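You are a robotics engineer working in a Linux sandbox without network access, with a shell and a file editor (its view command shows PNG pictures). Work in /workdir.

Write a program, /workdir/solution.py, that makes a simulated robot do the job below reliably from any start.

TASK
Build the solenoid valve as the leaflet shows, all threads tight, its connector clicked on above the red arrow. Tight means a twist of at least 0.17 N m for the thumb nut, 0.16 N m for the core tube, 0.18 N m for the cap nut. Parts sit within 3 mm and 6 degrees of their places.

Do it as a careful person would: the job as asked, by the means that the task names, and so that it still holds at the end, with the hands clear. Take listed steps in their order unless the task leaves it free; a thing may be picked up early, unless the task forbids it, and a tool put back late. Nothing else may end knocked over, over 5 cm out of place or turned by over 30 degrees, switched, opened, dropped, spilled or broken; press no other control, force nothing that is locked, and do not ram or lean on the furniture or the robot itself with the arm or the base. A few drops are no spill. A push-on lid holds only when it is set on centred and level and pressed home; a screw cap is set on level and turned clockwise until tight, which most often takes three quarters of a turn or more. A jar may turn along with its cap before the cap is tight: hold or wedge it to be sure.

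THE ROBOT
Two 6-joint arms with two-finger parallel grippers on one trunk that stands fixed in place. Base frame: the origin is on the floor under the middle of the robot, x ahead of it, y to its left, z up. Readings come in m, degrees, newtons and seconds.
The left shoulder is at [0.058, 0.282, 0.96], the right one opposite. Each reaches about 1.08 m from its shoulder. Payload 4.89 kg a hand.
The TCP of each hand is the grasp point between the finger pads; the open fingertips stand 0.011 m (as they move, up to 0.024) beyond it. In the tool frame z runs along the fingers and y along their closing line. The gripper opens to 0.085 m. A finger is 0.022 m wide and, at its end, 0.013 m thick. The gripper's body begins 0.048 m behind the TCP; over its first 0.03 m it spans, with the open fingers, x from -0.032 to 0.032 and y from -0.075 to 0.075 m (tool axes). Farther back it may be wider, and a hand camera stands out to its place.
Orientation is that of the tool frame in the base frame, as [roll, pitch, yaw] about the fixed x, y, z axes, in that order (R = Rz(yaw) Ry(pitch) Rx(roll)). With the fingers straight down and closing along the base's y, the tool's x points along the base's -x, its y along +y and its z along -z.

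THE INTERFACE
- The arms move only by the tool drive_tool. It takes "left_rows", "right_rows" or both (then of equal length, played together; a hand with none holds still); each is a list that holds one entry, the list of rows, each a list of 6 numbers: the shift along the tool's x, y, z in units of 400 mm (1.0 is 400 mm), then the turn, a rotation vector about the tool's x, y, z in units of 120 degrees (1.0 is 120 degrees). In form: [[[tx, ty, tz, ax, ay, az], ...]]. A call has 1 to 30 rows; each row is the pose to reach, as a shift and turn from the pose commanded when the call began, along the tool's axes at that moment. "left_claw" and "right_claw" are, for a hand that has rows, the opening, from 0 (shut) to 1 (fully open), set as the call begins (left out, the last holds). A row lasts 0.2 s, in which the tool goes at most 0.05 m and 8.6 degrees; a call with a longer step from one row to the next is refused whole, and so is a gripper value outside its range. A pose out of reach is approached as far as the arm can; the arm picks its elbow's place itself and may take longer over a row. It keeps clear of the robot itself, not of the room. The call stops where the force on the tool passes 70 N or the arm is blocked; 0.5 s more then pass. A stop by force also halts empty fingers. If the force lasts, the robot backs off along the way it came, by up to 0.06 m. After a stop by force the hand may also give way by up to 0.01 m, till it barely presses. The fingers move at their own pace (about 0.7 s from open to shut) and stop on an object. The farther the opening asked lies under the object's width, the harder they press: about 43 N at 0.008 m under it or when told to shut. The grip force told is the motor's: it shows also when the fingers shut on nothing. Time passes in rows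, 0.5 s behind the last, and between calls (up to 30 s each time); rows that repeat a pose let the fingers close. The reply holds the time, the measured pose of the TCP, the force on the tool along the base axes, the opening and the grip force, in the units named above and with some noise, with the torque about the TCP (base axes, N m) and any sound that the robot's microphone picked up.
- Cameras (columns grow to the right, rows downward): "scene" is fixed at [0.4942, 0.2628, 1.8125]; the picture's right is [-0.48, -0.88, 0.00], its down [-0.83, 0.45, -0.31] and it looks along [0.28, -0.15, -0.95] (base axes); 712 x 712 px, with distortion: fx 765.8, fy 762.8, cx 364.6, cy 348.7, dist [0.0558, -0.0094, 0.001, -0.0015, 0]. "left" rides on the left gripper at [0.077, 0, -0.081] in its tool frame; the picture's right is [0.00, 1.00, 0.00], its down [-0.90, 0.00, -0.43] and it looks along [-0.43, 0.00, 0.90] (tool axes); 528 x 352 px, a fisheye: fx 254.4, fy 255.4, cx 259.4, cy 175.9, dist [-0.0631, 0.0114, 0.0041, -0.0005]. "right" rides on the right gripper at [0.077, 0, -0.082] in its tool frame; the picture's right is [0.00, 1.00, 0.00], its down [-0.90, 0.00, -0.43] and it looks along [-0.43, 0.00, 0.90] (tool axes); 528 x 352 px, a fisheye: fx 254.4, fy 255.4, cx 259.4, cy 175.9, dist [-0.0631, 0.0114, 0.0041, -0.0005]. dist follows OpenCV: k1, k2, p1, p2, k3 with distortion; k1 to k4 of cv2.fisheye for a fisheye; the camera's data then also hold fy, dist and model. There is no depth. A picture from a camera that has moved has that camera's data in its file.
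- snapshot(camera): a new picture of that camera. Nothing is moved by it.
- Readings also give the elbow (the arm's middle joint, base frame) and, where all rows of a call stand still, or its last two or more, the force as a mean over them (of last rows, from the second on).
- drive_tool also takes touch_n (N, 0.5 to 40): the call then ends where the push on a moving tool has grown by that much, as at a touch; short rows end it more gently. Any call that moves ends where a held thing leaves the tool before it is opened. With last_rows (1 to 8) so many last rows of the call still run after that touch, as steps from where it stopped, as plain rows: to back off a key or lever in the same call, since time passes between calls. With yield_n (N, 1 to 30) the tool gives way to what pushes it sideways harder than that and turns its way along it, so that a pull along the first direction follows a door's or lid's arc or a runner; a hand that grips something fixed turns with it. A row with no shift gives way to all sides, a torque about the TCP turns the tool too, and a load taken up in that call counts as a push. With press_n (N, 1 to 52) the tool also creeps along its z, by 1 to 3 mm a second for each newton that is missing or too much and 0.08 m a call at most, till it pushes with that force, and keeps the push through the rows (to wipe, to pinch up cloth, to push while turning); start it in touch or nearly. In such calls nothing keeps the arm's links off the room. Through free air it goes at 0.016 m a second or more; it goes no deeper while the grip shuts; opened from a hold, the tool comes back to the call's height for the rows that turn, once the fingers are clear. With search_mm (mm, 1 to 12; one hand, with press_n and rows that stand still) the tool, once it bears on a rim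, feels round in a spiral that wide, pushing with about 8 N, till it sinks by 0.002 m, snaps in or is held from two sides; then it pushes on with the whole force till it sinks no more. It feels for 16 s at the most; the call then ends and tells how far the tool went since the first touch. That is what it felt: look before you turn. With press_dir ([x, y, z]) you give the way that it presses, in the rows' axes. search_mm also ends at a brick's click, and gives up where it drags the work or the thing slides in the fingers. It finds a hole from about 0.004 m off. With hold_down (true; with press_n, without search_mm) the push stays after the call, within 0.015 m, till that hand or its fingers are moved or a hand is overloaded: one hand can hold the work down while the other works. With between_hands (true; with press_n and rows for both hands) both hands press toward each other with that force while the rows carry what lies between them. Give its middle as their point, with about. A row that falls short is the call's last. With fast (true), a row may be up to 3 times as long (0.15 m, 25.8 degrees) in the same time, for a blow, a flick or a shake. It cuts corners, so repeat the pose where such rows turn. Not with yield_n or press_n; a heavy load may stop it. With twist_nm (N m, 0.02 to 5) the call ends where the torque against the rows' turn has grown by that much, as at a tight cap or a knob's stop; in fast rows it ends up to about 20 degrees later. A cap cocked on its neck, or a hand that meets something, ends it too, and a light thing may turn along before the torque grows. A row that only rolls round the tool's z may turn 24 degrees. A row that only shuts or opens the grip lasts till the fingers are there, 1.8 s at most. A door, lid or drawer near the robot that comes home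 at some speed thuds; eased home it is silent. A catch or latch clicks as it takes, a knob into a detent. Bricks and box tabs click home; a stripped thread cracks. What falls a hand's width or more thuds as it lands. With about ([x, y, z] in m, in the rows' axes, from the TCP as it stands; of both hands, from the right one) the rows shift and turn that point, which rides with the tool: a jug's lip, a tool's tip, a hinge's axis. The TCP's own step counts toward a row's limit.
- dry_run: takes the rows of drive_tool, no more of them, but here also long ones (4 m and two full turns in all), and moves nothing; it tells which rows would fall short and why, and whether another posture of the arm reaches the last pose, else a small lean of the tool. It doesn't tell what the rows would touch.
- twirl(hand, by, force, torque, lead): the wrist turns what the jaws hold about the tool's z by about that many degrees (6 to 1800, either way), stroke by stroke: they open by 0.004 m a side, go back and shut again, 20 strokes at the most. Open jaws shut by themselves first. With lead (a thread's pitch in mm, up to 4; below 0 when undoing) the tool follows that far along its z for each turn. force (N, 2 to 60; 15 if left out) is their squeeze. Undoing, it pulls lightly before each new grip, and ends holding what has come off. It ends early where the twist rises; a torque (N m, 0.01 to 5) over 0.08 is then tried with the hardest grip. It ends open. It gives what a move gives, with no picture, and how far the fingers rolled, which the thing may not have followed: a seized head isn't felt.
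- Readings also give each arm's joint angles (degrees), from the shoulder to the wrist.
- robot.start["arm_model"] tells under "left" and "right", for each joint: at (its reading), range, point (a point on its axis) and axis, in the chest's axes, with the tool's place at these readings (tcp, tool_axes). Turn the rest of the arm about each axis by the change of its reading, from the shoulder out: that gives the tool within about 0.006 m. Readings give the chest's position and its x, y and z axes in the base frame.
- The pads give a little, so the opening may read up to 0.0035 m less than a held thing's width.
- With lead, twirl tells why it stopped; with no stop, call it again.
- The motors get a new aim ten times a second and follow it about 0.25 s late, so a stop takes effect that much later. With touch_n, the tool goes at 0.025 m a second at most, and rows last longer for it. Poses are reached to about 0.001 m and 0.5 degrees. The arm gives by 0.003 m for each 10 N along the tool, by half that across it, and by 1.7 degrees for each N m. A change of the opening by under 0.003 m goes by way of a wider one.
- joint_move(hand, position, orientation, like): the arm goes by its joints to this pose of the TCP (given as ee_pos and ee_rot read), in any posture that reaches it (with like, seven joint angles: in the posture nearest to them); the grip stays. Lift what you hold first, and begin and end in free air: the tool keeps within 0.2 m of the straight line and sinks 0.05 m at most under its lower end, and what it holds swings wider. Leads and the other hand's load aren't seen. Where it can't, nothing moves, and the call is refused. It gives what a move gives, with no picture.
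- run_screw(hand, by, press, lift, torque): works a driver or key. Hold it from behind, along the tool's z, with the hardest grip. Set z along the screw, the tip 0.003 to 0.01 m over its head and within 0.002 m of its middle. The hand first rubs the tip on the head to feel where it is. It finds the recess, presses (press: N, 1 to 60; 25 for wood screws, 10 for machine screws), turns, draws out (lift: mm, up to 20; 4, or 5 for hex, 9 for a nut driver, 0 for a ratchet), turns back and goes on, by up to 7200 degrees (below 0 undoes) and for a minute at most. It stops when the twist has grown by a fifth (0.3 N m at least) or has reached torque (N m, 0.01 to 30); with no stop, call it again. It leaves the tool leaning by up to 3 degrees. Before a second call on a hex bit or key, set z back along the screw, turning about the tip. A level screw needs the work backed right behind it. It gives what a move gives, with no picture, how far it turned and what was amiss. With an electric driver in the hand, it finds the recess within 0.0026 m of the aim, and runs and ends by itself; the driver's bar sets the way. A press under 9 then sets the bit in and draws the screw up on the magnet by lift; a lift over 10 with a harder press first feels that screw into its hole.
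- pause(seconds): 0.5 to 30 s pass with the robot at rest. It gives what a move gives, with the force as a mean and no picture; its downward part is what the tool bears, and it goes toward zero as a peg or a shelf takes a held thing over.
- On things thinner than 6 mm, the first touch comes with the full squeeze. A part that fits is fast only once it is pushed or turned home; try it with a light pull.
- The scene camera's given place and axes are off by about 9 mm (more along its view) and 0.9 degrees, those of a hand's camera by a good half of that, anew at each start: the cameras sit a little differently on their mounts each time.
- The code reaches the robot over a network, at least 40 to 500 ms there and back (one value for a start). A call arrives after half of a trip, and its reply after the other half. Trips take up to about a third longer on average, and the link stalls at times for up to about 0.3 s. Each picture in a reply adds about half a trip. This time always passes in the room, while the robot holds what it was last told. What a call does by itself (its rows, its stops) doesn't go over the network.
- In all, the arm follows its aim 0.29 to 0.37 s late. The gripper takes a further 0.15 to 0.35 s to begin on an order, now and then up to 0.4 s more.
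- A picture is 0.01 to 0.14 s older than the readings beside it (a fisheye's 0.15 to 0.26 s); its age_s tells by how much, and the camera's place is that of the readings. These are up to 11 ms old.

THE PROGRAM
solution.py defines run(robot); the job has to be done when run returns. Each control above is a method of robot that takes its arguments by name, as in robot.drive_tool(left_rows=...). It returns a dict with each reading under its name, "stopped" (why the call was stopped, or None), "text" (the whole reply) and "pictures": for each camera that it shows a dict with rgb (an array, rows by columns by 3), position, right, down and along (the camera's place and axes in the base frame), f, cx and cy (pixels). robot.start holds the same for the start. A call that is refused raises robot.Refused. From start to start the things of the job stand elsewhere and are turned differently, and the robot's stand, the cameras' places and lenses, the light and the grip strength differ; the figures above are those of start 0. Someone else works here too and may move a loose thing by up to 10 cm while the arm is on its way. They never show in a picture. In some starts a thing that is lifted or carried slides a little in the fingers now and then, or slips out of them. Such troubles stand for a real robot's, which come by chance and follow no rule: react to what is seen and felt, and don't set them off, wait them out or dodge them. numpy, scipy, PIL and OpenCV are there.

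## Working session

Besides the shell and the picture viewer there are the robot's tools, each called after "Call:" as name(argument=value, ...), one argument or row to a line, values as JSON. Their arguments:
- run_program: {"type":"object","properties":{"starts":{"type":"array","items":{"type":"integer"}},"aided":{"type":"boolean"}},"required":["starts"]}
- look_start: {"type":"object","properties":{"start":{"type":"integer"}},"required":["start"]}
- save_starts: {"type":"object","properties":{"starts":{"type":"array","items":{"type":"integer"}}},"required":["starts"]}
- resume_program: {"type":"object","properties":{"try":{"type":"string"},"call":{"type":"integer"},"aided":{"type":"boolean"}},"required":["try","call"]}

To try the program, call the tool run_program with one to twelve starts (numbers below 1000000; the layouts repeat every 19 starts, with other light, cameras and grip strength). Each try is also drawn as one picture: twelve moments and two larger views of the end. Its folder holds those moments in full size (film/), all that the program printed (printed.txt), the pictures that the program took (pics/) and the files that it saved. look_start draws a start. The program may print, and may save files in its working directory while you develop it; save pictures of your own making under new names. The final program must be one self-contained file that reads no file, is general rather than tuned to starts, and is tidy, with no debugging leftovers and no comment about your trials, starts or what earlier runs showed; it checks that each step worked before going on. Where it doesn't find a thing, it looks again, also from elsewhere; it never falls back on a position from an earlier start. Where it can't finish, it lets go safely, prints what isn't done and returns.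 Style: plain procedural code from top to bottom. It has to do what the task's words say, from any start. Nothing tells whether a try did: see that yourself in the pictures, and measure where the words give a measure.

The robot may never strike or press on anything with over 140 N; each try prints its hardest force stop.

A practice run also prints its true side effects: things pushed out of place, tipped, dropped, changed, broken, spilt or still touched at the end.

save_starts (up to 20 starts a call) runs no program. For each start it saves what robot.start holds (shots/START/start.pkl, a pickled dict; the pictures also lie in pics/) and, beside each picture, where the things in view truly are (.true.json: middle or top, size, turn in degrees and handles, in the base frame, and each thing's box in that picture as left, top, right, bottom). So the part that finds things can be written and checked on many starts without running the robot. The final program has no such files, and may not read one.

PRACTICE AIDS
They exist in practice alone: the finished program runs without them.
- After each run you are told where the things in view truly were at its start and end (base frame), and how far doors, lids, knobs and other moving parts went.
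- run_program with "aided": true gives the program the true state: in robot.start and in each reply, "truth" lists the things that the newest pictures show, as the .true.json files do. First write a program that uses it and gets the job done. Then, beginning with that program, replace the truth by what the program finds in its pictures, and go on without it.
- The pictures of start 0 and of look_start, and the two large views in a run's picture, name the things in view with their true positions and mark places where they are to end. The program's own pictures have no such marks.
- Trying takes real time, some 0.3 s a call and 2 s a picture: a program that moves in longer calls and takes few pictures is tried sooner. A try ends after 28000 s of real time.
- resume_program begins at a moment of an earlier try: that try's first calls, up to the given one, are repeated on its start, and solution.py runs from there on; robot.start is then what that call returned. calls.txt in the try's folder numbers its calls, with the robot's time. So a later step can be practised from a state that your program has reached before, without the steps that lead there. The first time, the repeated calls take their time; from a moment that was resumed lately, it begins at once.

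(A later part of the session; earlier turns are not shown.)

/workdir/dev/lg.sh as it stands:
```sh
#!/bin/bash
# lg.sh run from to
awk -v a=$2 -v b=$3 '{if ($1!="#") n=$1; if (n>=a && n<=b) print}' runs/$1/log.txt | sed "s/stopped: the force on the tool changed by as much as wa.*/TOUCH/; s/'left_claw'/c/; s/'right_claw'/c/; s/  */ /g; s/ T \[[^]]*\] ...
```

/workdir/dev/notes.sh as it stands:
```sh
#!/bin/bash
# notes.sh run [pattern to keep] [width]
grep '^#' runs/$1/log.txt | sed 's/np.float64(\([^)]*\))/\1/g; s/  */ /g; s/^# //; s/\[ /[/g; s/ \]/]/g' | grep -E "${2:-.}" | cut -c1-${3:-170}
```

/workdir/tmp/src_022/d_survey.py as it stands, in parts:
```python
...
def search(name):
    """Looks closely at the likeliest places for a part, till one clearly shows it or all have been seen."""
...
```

```bash
cd /workdir; cat > tmp/forces.py <<'EOF'
import glob,re,sys,numpy as np
# calls with a notable force outside of guarded moves
for r in sorted(glob.glob(sys.argv[1])):
    L=open(r+'/log.txt',errors='ignore').read().split('\n'); ctx=''
    for l in L:
        if l.startswith('#'): ctx=l[:60]; continue
        m=re.search(r' F \[([^\]]*)\]',l)
        if m:
            F=np.array([float(x) for x in m[1].split(',')])
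            if np.hypot(*F[:2])>6 or F[2]>8 or 'blocked' in l or 'passed' in l: print(r[5:],l.split(' ->')[0][:75],F,'|',ctx)
EOF
python3 tmp/forces.py 'runs/022_*' | cut -c1-190 | head -50
```

```text
022_start103 531 1850.7 drive r {'press_n': 14} 8 [0. 0. 0. 0. 0. 0.] [-4.45 -0.72  9.9 ] | # [530 1848s] down connector aimed [0.37 0.17] at [-1.04  0.
022_start103 532 1852.0 drive r  2 [-0. -0. -3.  0.  0.  0.] [-5.9 -1.4  8.3] | # [531 1851s] pressed {} [801.16   1.38  87.1 ] [-4.45 -0.72
022_start104 463 1637.7 drive r {'press_n': 14} 8 [0. 0. 0. 0. 0. 0.] [-2.77 -1.82 10.21] | # [462 1635s] down connector aimed [-0.24  0.38] at [-0.74 -
022_start105 73 210.2 drive r  9 [  1.2 -21.7  -0.1  -0.5  -0.   -0. ] [12.   1.5  0.3] | # [72 208s] held valve body [ 0.64  0.   32.45] 56.1 37.2 
022_start105 676 2227.4 drive r {'press_n': 14} 8 [0. 0. 0. 0. 0. 0.] [-2.41  0.78 10.12] | # [675 2225s] down connector aimed [ 0.11 -0.31] at [-0.66  
022_start105 677 2228.6 drive r  2 [-0.  0. -3.  0.  0.  0.] [-3.2  1.   9.3] | # [676 2227s] pressed {} [864.54 -48.16  86.9 ] [-2.41  0.78
022_start107 647 2107.4 drive r {'press_n': 14} 8 [0. 0. 0. 0. 0. 0.] [-1.    2.09  9.62] | # [646 2105s] down connector aimed [-0.17 -0.29] at [0.12 0.
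022_start107 648 2108.6 drive r  2 [-0.   0.  -2.9  0.   0.   0. ] [-0.9  1.9  9.7] | # [647 2107s] pressed {} [763.36  10.9   87.  ] [-1.    2.09
022_start108 72 203.3 drive r  21 [-54.8  -9.4 -15.2  -6.6  -0.3  23.1] [ 8.6 -3.1 -0.2] | # [71 198s] held valve body [-7.09  0.   34.18] 56.1 26.5 
022_start108 121 317.5 drive l  7 [15.6  4.4 -0.4  0.  -0.2 -0.1] [ 6.7 -7.8 -0.2] | # [120 315s] held valve body [ 0.03 -0.24 31.41] 56.0 26.0 
022_start108 608 1992.8 drive l {'press_n': 14} 8 [0. 0. 0. 0. 0. 0.] [-0.79 -1.54 10.02] | # [607 1990s] down connector aimed [-0.05 -0.26] at [-0.55 -
022_start108 609 1993.9 drive l  2 [ 0. -0. -3.  0.  0.  0.] [-1.2 -0.8  8.5] | # [608 1993s] pressed {} [843.74  26.96  87.  ] [-0.79 -1.54
022_start109 535 1754.7 drive r {'press_n': 14} 8 [0. 0. 0. 0. 0. 0.] [-2.65 -1.35  9.92] | # [534 1752s] down connector aimed [ 0.12 -0.42] at [-0.11 -
022_start111 285 1096.2 drive r {'press_n': 3} 4 [ 0.3 -1.9 -0.   0.   0.   0. ] [1.  6.1 2.9] | # [274 1076s] down plunger aimed [-0.21 -0.16] at [0.35 0.27
022_start111 559 2135.4 drive r {'press_n': 14} 8 [0. 0. 0. 0. 0. 0.] [-1.4  -0.32 10.55] | # [558 2133s] down connector aimed [ 0.38 -0.05] at [ 0.18 -
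022_start112 73 227.8 drive l  15 [39.5  6.9 -0.6 -0.1  0.1 -8.3] [11.1 -8.1  0.1] | # [72 224s] held valve body [ 0.06 -0.   32.23] 55.9 24.1 
022_start112 89 269.2 drive l  7 [ 8.8 13.6  0.4 -0.1  0.2  0.1] [  5.5 -13.5   0.1] | # [88 267s] held valve body [ 0.11 -0.12 32.75] 56.0 25.0 
022_start112 614 2054.8 drive l {'press_n': 14} 8 [0. 0. 0. 0. 0. 0.] [-3.12 -1.89  9.48] | # [613 2052s] down connector aimed [ 0.22 -0.27] at [-0.37 -
022_start112 615 2056.1 drive l  2 [ 0.   0.  -2.8  0.   0.   0. ] [-4.1 -1.3  8.3] | # [614 2055s] pressed {} [838.76  92.77  87.  ] [-3.12 -1.89
022_start113 581 2178.3 drive r {'press_n': 14} 8 [0. 0. 0. 0. 0. 0.] [-2.71 -3.39  9.43] | # [580 2176s] down connector aimed [-0.14  0.45] at [-0.08  
022_start113 582 2179.8 drive r  2 [-0.   0.  -2.8  0.   0.   0. ] [-3.1 -3.2  8.3] | # [581 2178s] pressed {} [796.49  33.55  85.5 ] [-2.71 -3.39
022_start114 679 2168.7 drive r {'press_n': 14} 8 [0. 0. 0. 0. 0. 0.] [-1.84 -1.43 10.17] | # [678 2166s] down connector aimed [0.08 0.14] at [ 0.28 -0.
022_start114 680 2169.8 drive r  2 [-0.  -0.  -3.1  0.   0.   0. ] [-1.3 -1.   9.2] | # [679 2169s] pressed {} [767.07  99.58  87.  ] [-1.84 -1.43
022_start117 596 1937.7 drive l {'press_n': 3} 4 [ 2.6  0.3 -0.   0.   0.   0. ] [ 7.1 -2.2 -0.5] | # [586 1923s] down coil aimed [-0.03  0.23] at [0.17 0.13] o
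022_start117 777 2520.3 drive l {'press_n': 14} 8 [0. 0. 0. 0. 0. 0.] [-2.48  0.25 10.05] | # [776 2518s] down connector aimed [-0.07 -0.02] at [-0.57 -
022_start117 778 2521.4 drive l  2 [-0.  0. -3.  0.  0.  0.] [-4.   0.3 10.5] | # [777 2520s] pressed {} [835.97 172.55  86.9 ] [-2.48  0.25
022_start118 549 1952.5 drive l {'press_n': 14} 8 [0. 0. 0. 0. 0. 0.] [0.86 2.33 9.95] | # [548 1950s] down connector aimed [-0.26  0.21] at [0.74 0.
022_start118 550 1953.7 drive l  2 [-0.  0. -3.  0.  0.  0.] [ 1.4  3.3 11.7] | # [549 1952s] pressed {} [804.18  76.38  87.01] [0.86 2.33 9
```

```bash
cd /workdir; ls runs | grep -E '^01[0-7]'; sed -n '/^def run/,$p' runs/017_start20/solution.py | tail -45; tail -c 2500 runs/017_start20/printed.txt
```

```text
010_start4
011_start23
011_start4
012_start0
012_start1
012_start3
012_start4
013_start0
013_start13
013_start16
013_start2
014_start0
014_start13
014_start16
014_start2
015_start0
015_start13
015_start16
015_start2
016_start20
016_start21
016_start22
016_start24
016_start27
016_start29
016_start30
016_start31
016_start32
016_start34
016_start35
016_start36
017_start20
_run = run
def run(robot):
    try:
        _run(Spy(robot))
    except BaseException:
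        _tb.print_exc(file=S.robot.log); print(_tb.format_exc()[-700:])
def _run(robot):
    chest = np.array(robot.start['chest position'])
    vars(S).update(robot=robot, last=robot.start, table=740, held=dict.fromkeys(HANDS))
    hand = 'left'
    def torque(n=5):
        out = []
        for _ in range(n):
            S.last = robot.pause(seconds=0.5); out.append(S.last[hand + '_wrist_torque'][2])
        return np.array(out)
    def goto(x, y, z, yaw, opening):
        follow(hand, np.vstack([resampled(np.array([stance_of(hand), (x, y, z, yaw, 0)]), 8, 7)[1:], [(x, y, z, yaw, 0)] * 2]), opening)
        centre(hand, np.zeros(3), np.array([x, y]), 0.5)
    def turn(by, pace, **kw):
        y0 = stance_of(hand)[3]
        r = drive(hand, [frame(turn=(0, 0, a)) for a in np.arange(pace, by + 0.01, pace)], **kw)
        t0 = S.last[hand + '_wrist_torque'][2]
        print('turn', by, pace, kw, 'went %.1f' % (y0 - stance_of(hand)[3]), 'T', t0, torque(4), 'F', force(hand), 'g', gap(hand), S.last[hand + '_finger_force'], (r or '')[:90])
    print(stance_of(hand))
    x, y = 824.0, 126.3
    goto(x, y, 854, 66, 44)
    print('free', torque(8))
    set_fingers(hand, 0); print('tube', gap(hand), S.last[hand + '_finger_force'], torque(4))
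    turn(10, 1); turn(20, 2); turn(40, 5)
    for t in (0.12, 0.16, 0.2):
        set_fingers(hand, 28); goto(x, y, 854, 66, 28); set_fingers(hand, 0); turn(40, 2, twist_nm=t)
    set_fingers(hand, 44)
    for t in (0.2, 0.24, 0.28, 0.28):
        set_fingers(hand, 43); goto(x, y, 740 + 67.5 + 23.3, 51, 43)
        set_fingers(hand, 0); print('collar', gap(hand), S.last[hand + '_finger_force'], force(hand))
        turn(40, 2, twist_nm=t)
    set_fingers(hand, 43)
    goto(x, y, 920, 66, 43)
    x, y = 869.2, 144.3
    goto(x, y, 920, 51, 34)
    for t in (0.16, 0.2, 0.24, 0.28, 0.34):
        set_fingers(hand, 34); goto(x, y, 740 + 60 + 23.5, 31, 34)
        set_fingers(hand, 0); print('nut', gap(hand), S.last[hand + '_finger_force'], force(hand))
        turn(20, 1, twist_nm=t)
    set_fingers(hand, 34); goto(x, y, 920, 31, 34)
[ 367.6  -77.1 1176.1   40.3   -0.2]
free [ 0.02  0.   -0.02  0.01  0.    0.   -0.02 -0.03]
tube 0.0 17.4 [-0.01  0.01 -0.01  0.03]
turn 10 1 {} went 9.8 T 0.01 [-0.03  0.01  0.    0.01] F [-0.03 -0.15 -0.08] g 0.0 17.4 
turn 20 2 {} went 20.3 T 0.0 [ 0.01 -0.06 -0.02  0.02] F [ 0.04  0.13 -0.13] g 0.0 17.0 
turn 40 5 {} went 40.1 T 0.0 [-0.02  0.   -0.02  0.  ] F [ 0.04 -0.07  0.07] g 0.0 17.3 
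turn 40 2 {'twist_nm': 0.12} went 40.1 T 0.01 [ 0.    0.01 -0.01  0.01] F [-0.06 -0.09  0.15] g 0.1 19.6 
turn 40 2 {'twist_nm': 0.16} went 39.9 T 0.03 [ 0.    0.01 -0.01 -0.01] F [0.08 0.19 0.16] g 0.0 19.3 
turn 40 2 {'twist_nm': 0.2} went 39.9 T -0.03 [0.07 0.   0.02 0.02] F [ 0.16  0.27 -0.19] g 0.0 19.1 
collar 21.9 23.7 [-0.2   0.15  0.25]
turn 40 2 {'twist_nm': 0.2} went 17.6 T -0.03 [-0.05  0.01  0.01  0.08] F [-0.71 -0.44  0.23] g 21.1 23.9 stopped in row 11 (left hand): the torque grew by the amount asked; the commanded pose is 
collar 21.9 23.7 [-1.3   0.81  0.19]
turn 40 2 {'twist_nm': 0.24} went 19.0 T -0.03 [0.07 0.09 0.03 0.  ] F [0.24 0.1  0.12] g 21.5 23.4 stopped in row 11 (left hand): the torque grew by the amount asked; the commanded pose is 
collar 21.8 23.4 [-0.77  0.4  -0.03]
turn 40 2 {'twist_nm': 0.28} went 39.9 T 0.04 [0.07 0.09 0.11 0.02] F [-1.42  2.91  0.6 ] g 21.6 23.5 
collar 0.0 14.4 [-1.14  0.53  2.95]
turn 40 2 {'twist_nm': 0.28} went 24.2 T 0.0 [-0.01  0.01  0.04 -0.03] F [ 0.28  0.04 -0.07] g 0.0 18.5 stopped in row 14 (left hand): the held thing left the tool; the commanded pose is now the
nut 0.0 18.3 [ 0.13 -0.13  0.52]
turn 20 1 {'twist_nm': 0.16} went 20.2 T 0.01 [-0.02 -0.01 -0.01 -0.01] F [-0.23 -0.12 -0.07] g 0.0 18.2 
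nut 0.0 19.3 [-0.06 -0.25  0.96]
turn 20 1 {'twist_nm': 0.2} went 19.7 T 0.04 [ 0.02 -0.02 -0.02  0.  ] F [-0.58  0.15  2.3 ] g 0.0 14.3 
nut 0.0 19.2 [-0.27 -0.02  0.55]
turn 20 1 {'twist_nm': 0.24} went 19.8 T 0.02 [ 0.    0.01 -0.03 -0.02] F [ 0.55 -0.03  2.51] g 0.0 13.7 
nut 0.1 14.4 [-0.14  0.37  0.88]
turn 20 1 {'twist_nm': 0.28} went 1.5 T 0.02 [ 0.02  0.01  0.02 -0.01] F [ 0.05 -0.07  0.14] g 0.1 19.6 stopped in row 4 (left hand): the held thing left the tool; the commanded pose is now the 
nut 0.1 19.7 [-0.23 -0.13  0.13]
turn 20 1 {'twist_nm': 0.34} went 19.7 T 0.06 [-0.01  0.04  0.   -0.02] F [-0.09 -0.17  0.05] g 0.1 18.7 
```

```bash
cd /workdir; dev/lg.sh 022_start109 411 419 190 | sed 's/the force on the tool changed.*//'; dev/notes.sh 022_start109 'seen cap nut' 150; echo;  dev/lg.sh 022_start111 308 316 190; dev/notes.sh 022_start111 'seen small spring|found small' 150; echo; dev/lg.sh 022_start113 172 178 190; dev/notes.sh 022_start113 'seen thumb|found thumb' 150
```

```text
411 1309.3 r {c: 0.744} 3 [0. 0. 0. 0. 0. 0.] -> [ 861.2 -496.3 784.5] [179.9, 0.0, -120.3] F [-0.08, 0.12, -0.05] g 63.5 0.1 
412 1309.3 snap r 
# [412 1309s] examined cap nut 82.25 0.55 0.9 [] 
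# [412 1309s] found cap nut [ 860.43 -494.26 739.77] 0.0 0 <true [ 860. -495. 740.] yaw 2 tilt 0>
# [412 1309s] plan cap nut build right [ 860.43 -494.26 765.54 60. 0. ] 50.0 None 
413 1311.7 r 5 [-1.4 1.7 8.5 0.1 0. -0.3] -> [ 859.8 -493.6 776.1] [179.9, 0.0, -119.8] F [0.04, 0.28, -0.09] g 63.5 0.1 
414 1313.3 r {c: 0.449} 3 [0. 0. 0. 0. 0. 0.] -> [ 859.8 -493.6 776.2] [179.9, 0.0, -119.8] F [-0.08, -0.03, 0.22] g 38.2 0.0 
415 1314.8 r {'touch_n': 5} 4 [-0. -0. 10.7 0. 0. 0. ] -> [ 860.1 -494.4 765.9] [179.9, 0.0, -119.8] F [1.0, -0.3, -0.8] g 38.2 0.0 
416 1316.6 r {c: 0.214} 3 [0. 0. 0. 0. 0. 0.] -> [ 860.1 -494.4 765.9] [179.9, 0.0, -119.8] F [0.15, 0.11, -0.11] g 18.3 0.0 
# [416 1317s] held cap nut [-0.29 0. 26.13] 18.3 0.0 
417 1318.2 r {c: 0.449} 3 [0. 0. 0. 0. 0. 0.] -> [ 860.1 -494.4 765.9] [179.9, 0.0, -119.8] F [0.09, -0.16, -0.16] g 38.1 0.1 
# [417 1318s] TROUBLE cap nut the cap nut is not gripped as meant 
418 1320.1 r 6 [ 0. 0.1 -70. 0. 0. 0. ] -> [ 859.8 -494. 837.3] [179.9, 0.0, -119.8] F [1.0, -0.3, 0.2] g 38.1 0.0 
419 1322.3 r {c: 1.0} 3 [0. 0. 0. 0. 0. 0.] -> [ 859.8 -494.1 837.2] [179.9, 0.0, -119.8] F [-0.15, 0.11, 0.03] g 84.9 0.1 
[67 151s] seen cap nut 0.61 [861.01 -495.5 740.] 0 0 <true [860. -495. 740.] yaw 2 tilt 0>
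[449 1380s] seen cap nut 0.61 [919.64 -418.47 740.] 0 0 <true [919. -418. 740.] yaw 2 tilt 0>

308 1151.4 l {c: 0.562} 3 [0. 0. 0. 0. 0. 0.] -> [611.1 469.4 813.2] [-180.0, 0.0, 110.1] F [0.07, -0.09, -0.06] g 47.9 0.1 
309 1151.4 snap l 
# [309 1151s] examined small spring 4.51 0.24 0.8 [-6.37 -7.03] 
# [309 1151s] found small spring [610.62 474.1 738.86] -0.0 0 <true [ 733. -214. 740.] yaw 128 tilt 0>
# [309 1151s] plan small spring build left [610.62 474.1 765.16 -90. 0. ] -90.0 None 
310 1155.4 l 7 [ 4.6 1.2 -0.1 -0. -0. 20.1] -> [611.3 473.7 813.2] [-180.0, 0.0, 90.0] F [0.01, -0.1, -0.17] g 47.9 0.1 
311 1157.4 l {c: 0.268} 3 [0. 0. 0. 0. 0. 0.] -> [611.3 473.7 813.2] [-180.0, 0.0, 90.0] F [-0.05, -0.1, -0.18] g 23.3 0.0 
312 1160.7 l {'touch_n': 5} 11 [ 0. 0. 48. 0. 0. 0.] -> [610.6 474.1 765.2] [-180.0, 0.0, 90.0] F [0.4, 0.2, 0.2] g 23.3 0.0 
313 1162.7 l {c: 0.033} 3 [0. 0. 0. 0. 0. 0.] -> [610.6 474.2 765.2] [-180.0, 0.0, 90.0] F [0.04, -0.03, 0.28] g 2.5 0.2 
# [313 1163s] held small spring [-0.1 0. 26.34] 2.5 0.2 
314 1164.8 l {c: 0.268} 3 [0. 0. 0. 0. 0. 0.] -> [610.6 474.2 765.3] [-180.0, 0.0, 90.0] F [-0.1, -0.25, -0.03] g 23.0 0.1 
# [314 1165s] TROUBLE small spring the small spring is not gripped as meant 
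315 1167.0 l 6 [ 0. -0. -70. 0. 0. 0.] -> [610.1 474.2 835.3] [-180.0, 0.0, 90.0] F [0.0, -0.7, -0.1] g 23.0 0.1 
316 1169.8 l {c: 1.0} 3 [0. 0. 0. 0. 0. 0.] -> [610.2 474.1 835.3] [-180.0, 0.0, 90.0] F [-0.23, -0.1, 0.11] g 85.3 0.0 
[67 178s] seen small spring 0.21 [611.55 469.61 740.] 0 0 <true [733. -214. 740.] yaw 128 tilt 0>
[309 1151s] found small spring [610.62 474.1 738.86] -0.0 0 <true [733. -214. 740.] yaw 128 tilt 0>
[345 1239s] seen small spring 0.3 [733.04 -214.06 740.] 0 0 
[369 1343s] found small spring [733.12 -213.78 740.71] -0.0 0 <true [733. -214. 740.] yaw 128 tilt 0>

172 452.8 snap l 
# [172 453s] examined thumb nut 73.57 0.58 0.99 [-31.89 -18.79 10.86 -9.29 -0.81 -18.75 -8.1 ] 
# [172 453s] found thumb nut [777.6 267.24 739.23] 0.0 0 <true [778. 267. 740.] yaw 95 tilt 0>
# [172 453s] plan thumb nut build left [777.6 267.24 773.19 -60. 0. ] -50.0 None 
173 457.3 l 5 [ 1. 0.4 14. 0.2 0. -0.1] -> [777.7 266.6 784. ] [-179.8, -0.2, 119.9] F [0.01, 0.11, -0.32] g 60.6 0.0 cpu 2.0
174 459.2 l {c: 0.414} 3 [0. 0. 0. 0. 0. 0.] -> [777.7 266.6 784.1] [-179.8, -0.2, 120.4] F [-0.03, -0.15, 0.07] g 35.2 0.0 
175 461.0 l {'touch_n': 5} 4 [-0. 0. 10.9 0. 0. 0. ] -> [777.5 267. 773.3] [-179.8, -0.2, 120.4] F [-0.1, 0.6, -0.4] g 35.2 0.1 
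176 463.0 l {c: 0.179} 3 [0. 0. 0. 0. 0. 0.] -> [777.6 267. 773.3] [-179.8, -0.2, 120.4] F [0.33, 0.01, -0.26] g 15.4 0.1 
# [176 463s] held thumb nut [ 0.09 0. 34.07] 15.4 0.1 
177 464.9 l {c: 0.414} 3 [0. 0. 0. 0. 0. 0.] -> [777.6 267. 773.3] [-179.8, -0.2, 120.4] F [-0.02, 0.12, 0.14] g 35.2 0.1 
# [177 465s] TROUBLE thumb nut the thumb nut is not gripped as meant 
178 467.2 l 6 [ 0.2 -0.2 -70. 0. 0. 0. ] -> [777.8 266.9 842.7] [-179.8, -0.2, 120.4] F [-0.1, 0.2, 0.5] g 35.2 0.1 
[67 177s] seen thumb nut 0.49 [719.38 310.09 740.] 0 0 <true [720. 311. 740.] yaw -8 tilt 0>
[67 177s] seen thumb nut 0.34 [777.69 266.93 740.] 0 0 <true [778. 267. 740.] yaw 95 tilt 0>
[172 453s] found thumb nut [777.6 267.24 739.23] 0.0 0 <true [778. 267. 740.] yaw 95 tilt 0>
[208 533s] seen thumb nut 0.38 [815.87 301.82 740.] 0 0 <true [816. 301. 740.] yaw 94 tilt 0>
[208 533s] seen thumb nut 0.34 [719.49 310.91 740.] 0 0 <true [720. 311. 740.] yaw -8 tilt 0>
[226 616s] found thumb nut [815.34 301.23 739.23] -0.0 0 <true [816. 301. 740.] yaw 94 tilt 0>
[275 899s] found thumb nut [719.13 310.77 739.23] -0.0 0 <true [720. 311. 740.] yaw -8 tilt 0>
```

```bash
cd /workdir; dev/lg.sh 022_start105 386 399 200 | sed 's/the force on the tool changed.*//'; dev/notes.sh 022_start105 'small spring|plunger' 170 | tail -16
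```

```text
386 1242.3 r 22 [-20. 0.1 30.5 0.2 -0.2 136.2] -> [771.7 85.2 785.5] [-179.9, 0.4, 160.4] F [0.15, -0.11, -0.23] g 85.2 0.1 
387 1244.3 r {c: 0.562} 3 [0. 0. 0. 0. 0. 0.] -> [771.7 85.2 785.5] [-179.9, 0.4, 160.4] F [-0.05, 0.08, 0.05] g 48.0 0.1 
388 1244.3 snap r 
# [388 1244s] examined small spring 42.24 0.34 0.98 [-59.48 -25.32] 
# [388 1244s] found small spring [772.54 85. 740.95] -0.0 0 <true [772. 85. 740.] yaw -96 tilt 0>
# [388 1244s] plan small spring build right [772.54 85. 767.25 -20. 0. ] -10.0 None 
389 1248.2 r 5 [-0.8 0.1 6.2 -0.1 0.4 0.4] -> [772.4 85.5 778.9] [179.8, -0.1, 159.8] F [-0.01, -0.06, -0.25] g 48.0 0.1 cpu 1.9
390 1250.0 r {c: 0.268} 3 [0. 0. 0. 0. 0. 0.] -> [772.4 85.5 779. ] [179.8, -0.1, 159.8] F [0.17, 0.04, -0.09] g 23.1 0.1 
391 1251.6 r {'touch_n': 5} 4 [-0. -0. 11.8 0. 0. 0. ] -> [772.7 85.4 767.1] [179.8, -0.1, 159.8] F [-0.7, -0.2, -0.5] g 23.1 0.1 
392 1253.6 r {c: 0.033} 3 [0. 0. 0. 0. 0. 0.] -> [772.8 85.4 767.2] [179.8, -0.1, 159.8] F [-0.26, -0.07, -0.21] g 10.8 36.2 
# [392 1254s] held small spring [ 0.06 0. 26.25] 10.8 36.2 
393 1253.6 snap r 
394 1259.3 r 22 [-101.7 -112. -119.5 0.2 -0.1 -10.2] -> [829.7 -55.7 886.5] [179.9, -0.1, 169.9] F [0.24, 0.12, 0.5] g 10.8 36.4 
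395 1259.3 snap r 
# [395 1259s] hold small spring slid 6.0 alike 0.27 0.40 fit [-0.03 0.11 0.05] yaw 0.0 <true [829. -56. 859.] yaw -86 tilt 0>
# [395 1259s] valve [ 0.44 -0.02] yaw -0.20 sup 0.59 
396 1262.6 r {'touch_n': 3} 9 [-0. -0. 9.8 0. 0. 0. ] -> [829.5 -55.7 876.3] [179.9, -0.1, 169.9] F [-0.2, -0.4, -0.8] g 10.8 36.0 
397 1265.8 r {'touch_n': 3} 12 [-0. -0. 13.1 0. 0. 0. ] -> [829.4 -55.6 863. ] [179.9, -0.1, 169.9] F [0.2, 0.1, 0.6] g 10.8 36.6 
# [397 1266s] down small spring aimed [-0.23 -0.21] at [-0.33 -0.11] over stop -5.2 [0.2 0.1 0.6] False 
# [397 1266s] TROUBLE small spring nothing bears the small spring 
398 1267.4 r 4 [ 0. 0. -12. 0. 0. 0.] -> [829.3 -55.8 875.3] [179.9, -0.1, 169.9] F [0.8, -0.2, -0.4] g 10.8 36.1 
399 1273.3 r 22 [ 91.8 121.3 84.9 0.1 -0. 0. ] -> [760.4 81.1 790.4] [179.9, -0.1, 169.9] F [-0.02, 0.05, -0.56] g 10.8 35.6 
[388 1244s] found small spring [772.54 85. 740.95] -0.0 0 <true [772. 85. 740.] yaw -96 tilt 0>
[388 1244s] plan small spring build right [772.54 85. 767.25 -20. 0.] -10.0 None 
[392 1254s] held small spring [0.06 0. 26.25] 10.8 36.2 
[395 1259s] hold small spring slid 6.0 alike 0.27 0.40 fit [-0.03 0.11 0.05] yaw 0.0 <true [829. -56. 859.] yaw -86 tilt 0>
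[397 1266s] down small spring aimed [-0.23 -0.21] at [-0.33 -0.11] over stop -5.2 [0.2 0.1 0.6] False 
[397 1266s] TROUBLE small spring nothing bears the small spring 
[400 1276s] set down small spring -0.77 
[433 1346s] seen small spring 0.45 [759.81 81.01 740.] 0 0 <true [759. 80. 740.] yaw -86 tilt 0>
[433 1346s] plan small spring build right [759.81 81.01 766.3 60. 0.] 50.0 None 
[451 1421s] examined small spring 38.23 0.33 1.0 [-68.07 -24.16] 
[451 1421s] found small spring [759.23 79.61 740.95] -0.0 0 <true [759. 80. 740.] yaw -86 tilt 0>
[451 1421s] plan small spring build right [759.23 79.61 767.25 60. 0.] 50.0 None 
[455 1430s] held small spring [0.46 -0. 25.45] 11.9 34.6 
[458 1436s] hold small spring slid 0.0 alike 0.34 0.34 fit [-0.43 -0.25 -0.56] yaw -0.0 <true [830. -55. 859.] yaw -95 tilt 0>
[462 1446s] down small spring aimed [-0.26 0.13] at [-0.36 0.33] over stop -1.1 [0.3 -0.5 0.3] True 
[468 1457s] inspected small spring [0.25 -0.12 0.25] tilt 0.3 yaw 0.0 [0.44 0.43 0.21 0.12 0.09] 0.44 <true [829. -54. 834.] yaw -94 tilt 0>
```

```bash
cd /workdir; ls; wc -l src/*.py; cat dev/mk.sh; cat dev/rec.py
```

```text
dev
pics
runs
shots
solution.py
src
start0
tmp
  210 src/a_head.py
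  175 src/b_vision.py
  245 src/c_motion.py
  414 src/d_survey.py
  210 src/e_hold.py
  422 src/f_build.py
 1676 total
#!/bin/bash
cd /workdir; cat src/*.py dev/rec.py "$@" > solution.py; python3 -m py_compile solution.py && wc -l solution.py; rm -rf __pycache__


# ---- development recorder
import pickle as _pickle, time as _time, traceback as _tb
np.set_printoptions(precision=2, suppress=True, linewidth=200)
OUT = None
class Spy:
    def __init__(self, robot, live=True):
        self.r = robot; self.start = robot.start; self.Refused = robot.Refused; self.n = 0; self.truth = robot.start.get('truth'); self.live = live
        self.cpu = _time.process_time(); self.log = open('log.txt' if live else '/workdir/tmp/replay.txt', 'w', buffering=1)
        self.keep('start', {}, robot.start)
    def keep(self, name, kw, r):
        if self.live:
            r = dict(r)
            r['pictures'] = {c: dict(p, rgb=cv2.imencode('.png', p['rgb'])[1]) for c, p in (r.get('pictures') or {}).items()}
            with open('calls%02d.pkl' % (self.n // 300), 'ab') as f: _pickle.dump((name, kw, r), f)
    def __getattr__(self, name):
        def call(**kw):
            self.n += 1
            if self.n > 3000 or S.last['t'] > 5200: raise SystemExit('budget')
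            cpu = _time.process_time() - self.cpu
            kw = PROVOKE(self, name, kw)
            try:
                r = getattr(self.r, name)(**kw)
            except self.Refused as e:
                self.keep(name, kw, {'refused': str(e)}); print(self.n, name, 'REFUSED', e, file=self.log)
                raise
            self.keep(name, kw, r)
            self.cpu = _time.process_time()
            if name == 'snapshot':
                self.truth = r.get('truth')
                print(self.n, S.last['t'], 'snap', kw['camera'][0], 'cpu %.1f' % cpu if cpu > 1 else '', file=self.log)
            else:
                hs = [h for h in HANDS if h + '_rows' in kw or kw.get('hand') == h] or HANDS
                for h in hs:
                    extra = [l for l in r['text'].split('\n') if not l.startswith(('t:', 'left_', 'right_', 'chest', 'left joints', 'right joints'))]
                    rows = kw.get(h + '_rows')
                    print(self.n, r['t'], name[:5], h[0], {k: (round(v, 3) if isinstance(v, float) else v) for k, v in kw.items() if 'rows' not in k and k != 'hand'} or '', '' if rows is None else '%d %s' % (len(rows[0]), np.round(np.array(rows[0][-1]) * ([400] * 3 + [120] * 3), 1)),
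                          '->', np.round(np.array(r[h + '_ee_pos']) * 1000, 1), r[h + '_ee_rot'], 'F', r.get(h + '_mean force') or r[h + '_contact_force'], 'T', r[h + '_wrist_torque'], 'g', round(r[h + '_finger_gap'] * 1000, 1), r[h + '_finger_force'], ' | '.join(extra), 'cpu %.1f' % cpu if cpu > 1 else '', file=self.log)
            return r
        return call
def PROVOKE(spy, name, kw): return kw
def _true(name, place):
    name = {'bonnet': 'valve bonnet', 'coil': 'valve coil'}.get(name, name)
    out = []
    for t in S.robot.truth or ():
        if t['name'] == name:
            off = {'connector': 5.5, 'valve coil': 13.5}.get(name, 0)
            p = apply(frame(np.r_[np.array(t['centre'][:2]) * 1000, t['foot_top_z'][0] * 1000], (0, 0, t['yaw'])), np.array([0, off, 0.]))
            out.append((apart(p, place), '<true %s yaw %.0f tilt %.0f>' % (np.round(p, 0), t['yaw'], t['tilt'])))
    return min(out)[1] if out else ''
def note(*a):
    extra = ''
    if a[0] in ('seen', 'found'): extra = _true(a[1], a[3 if a[0] == 'seen' else 2])
    elif a[0] in ('calibrated', 'sighted'): extra = _true('valve body', a[2])
    elif a[0] in ('inspected', 'hold'): extra = _true(a[1], place_of(STEPS[S.done], S.valve.pose)[:3, 3])
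    text = ' '.join(str(round(float(x), 2)) if isinstance(x, (float, np.floating)) else str(x) for x in a)
    print('# [%d %.0fs]' % (S.robot.n, S.last['t']), text, extra, file=S.robot.log)
    if OUT: OUT(a, text + ' ' + extra)
_run = run
def run(robot):
    try:
        _run(Spy(robot))
    except BaseException:
        _tb.print_exc(file=S.robot.log); print(_tb.format_exc()[-700:])
    print('# rss', __import__('resource').getrusage(0).ru_maxrss // 1024, 'cpu %.0f' % _time.process_time(), file=S.robot.log)
```

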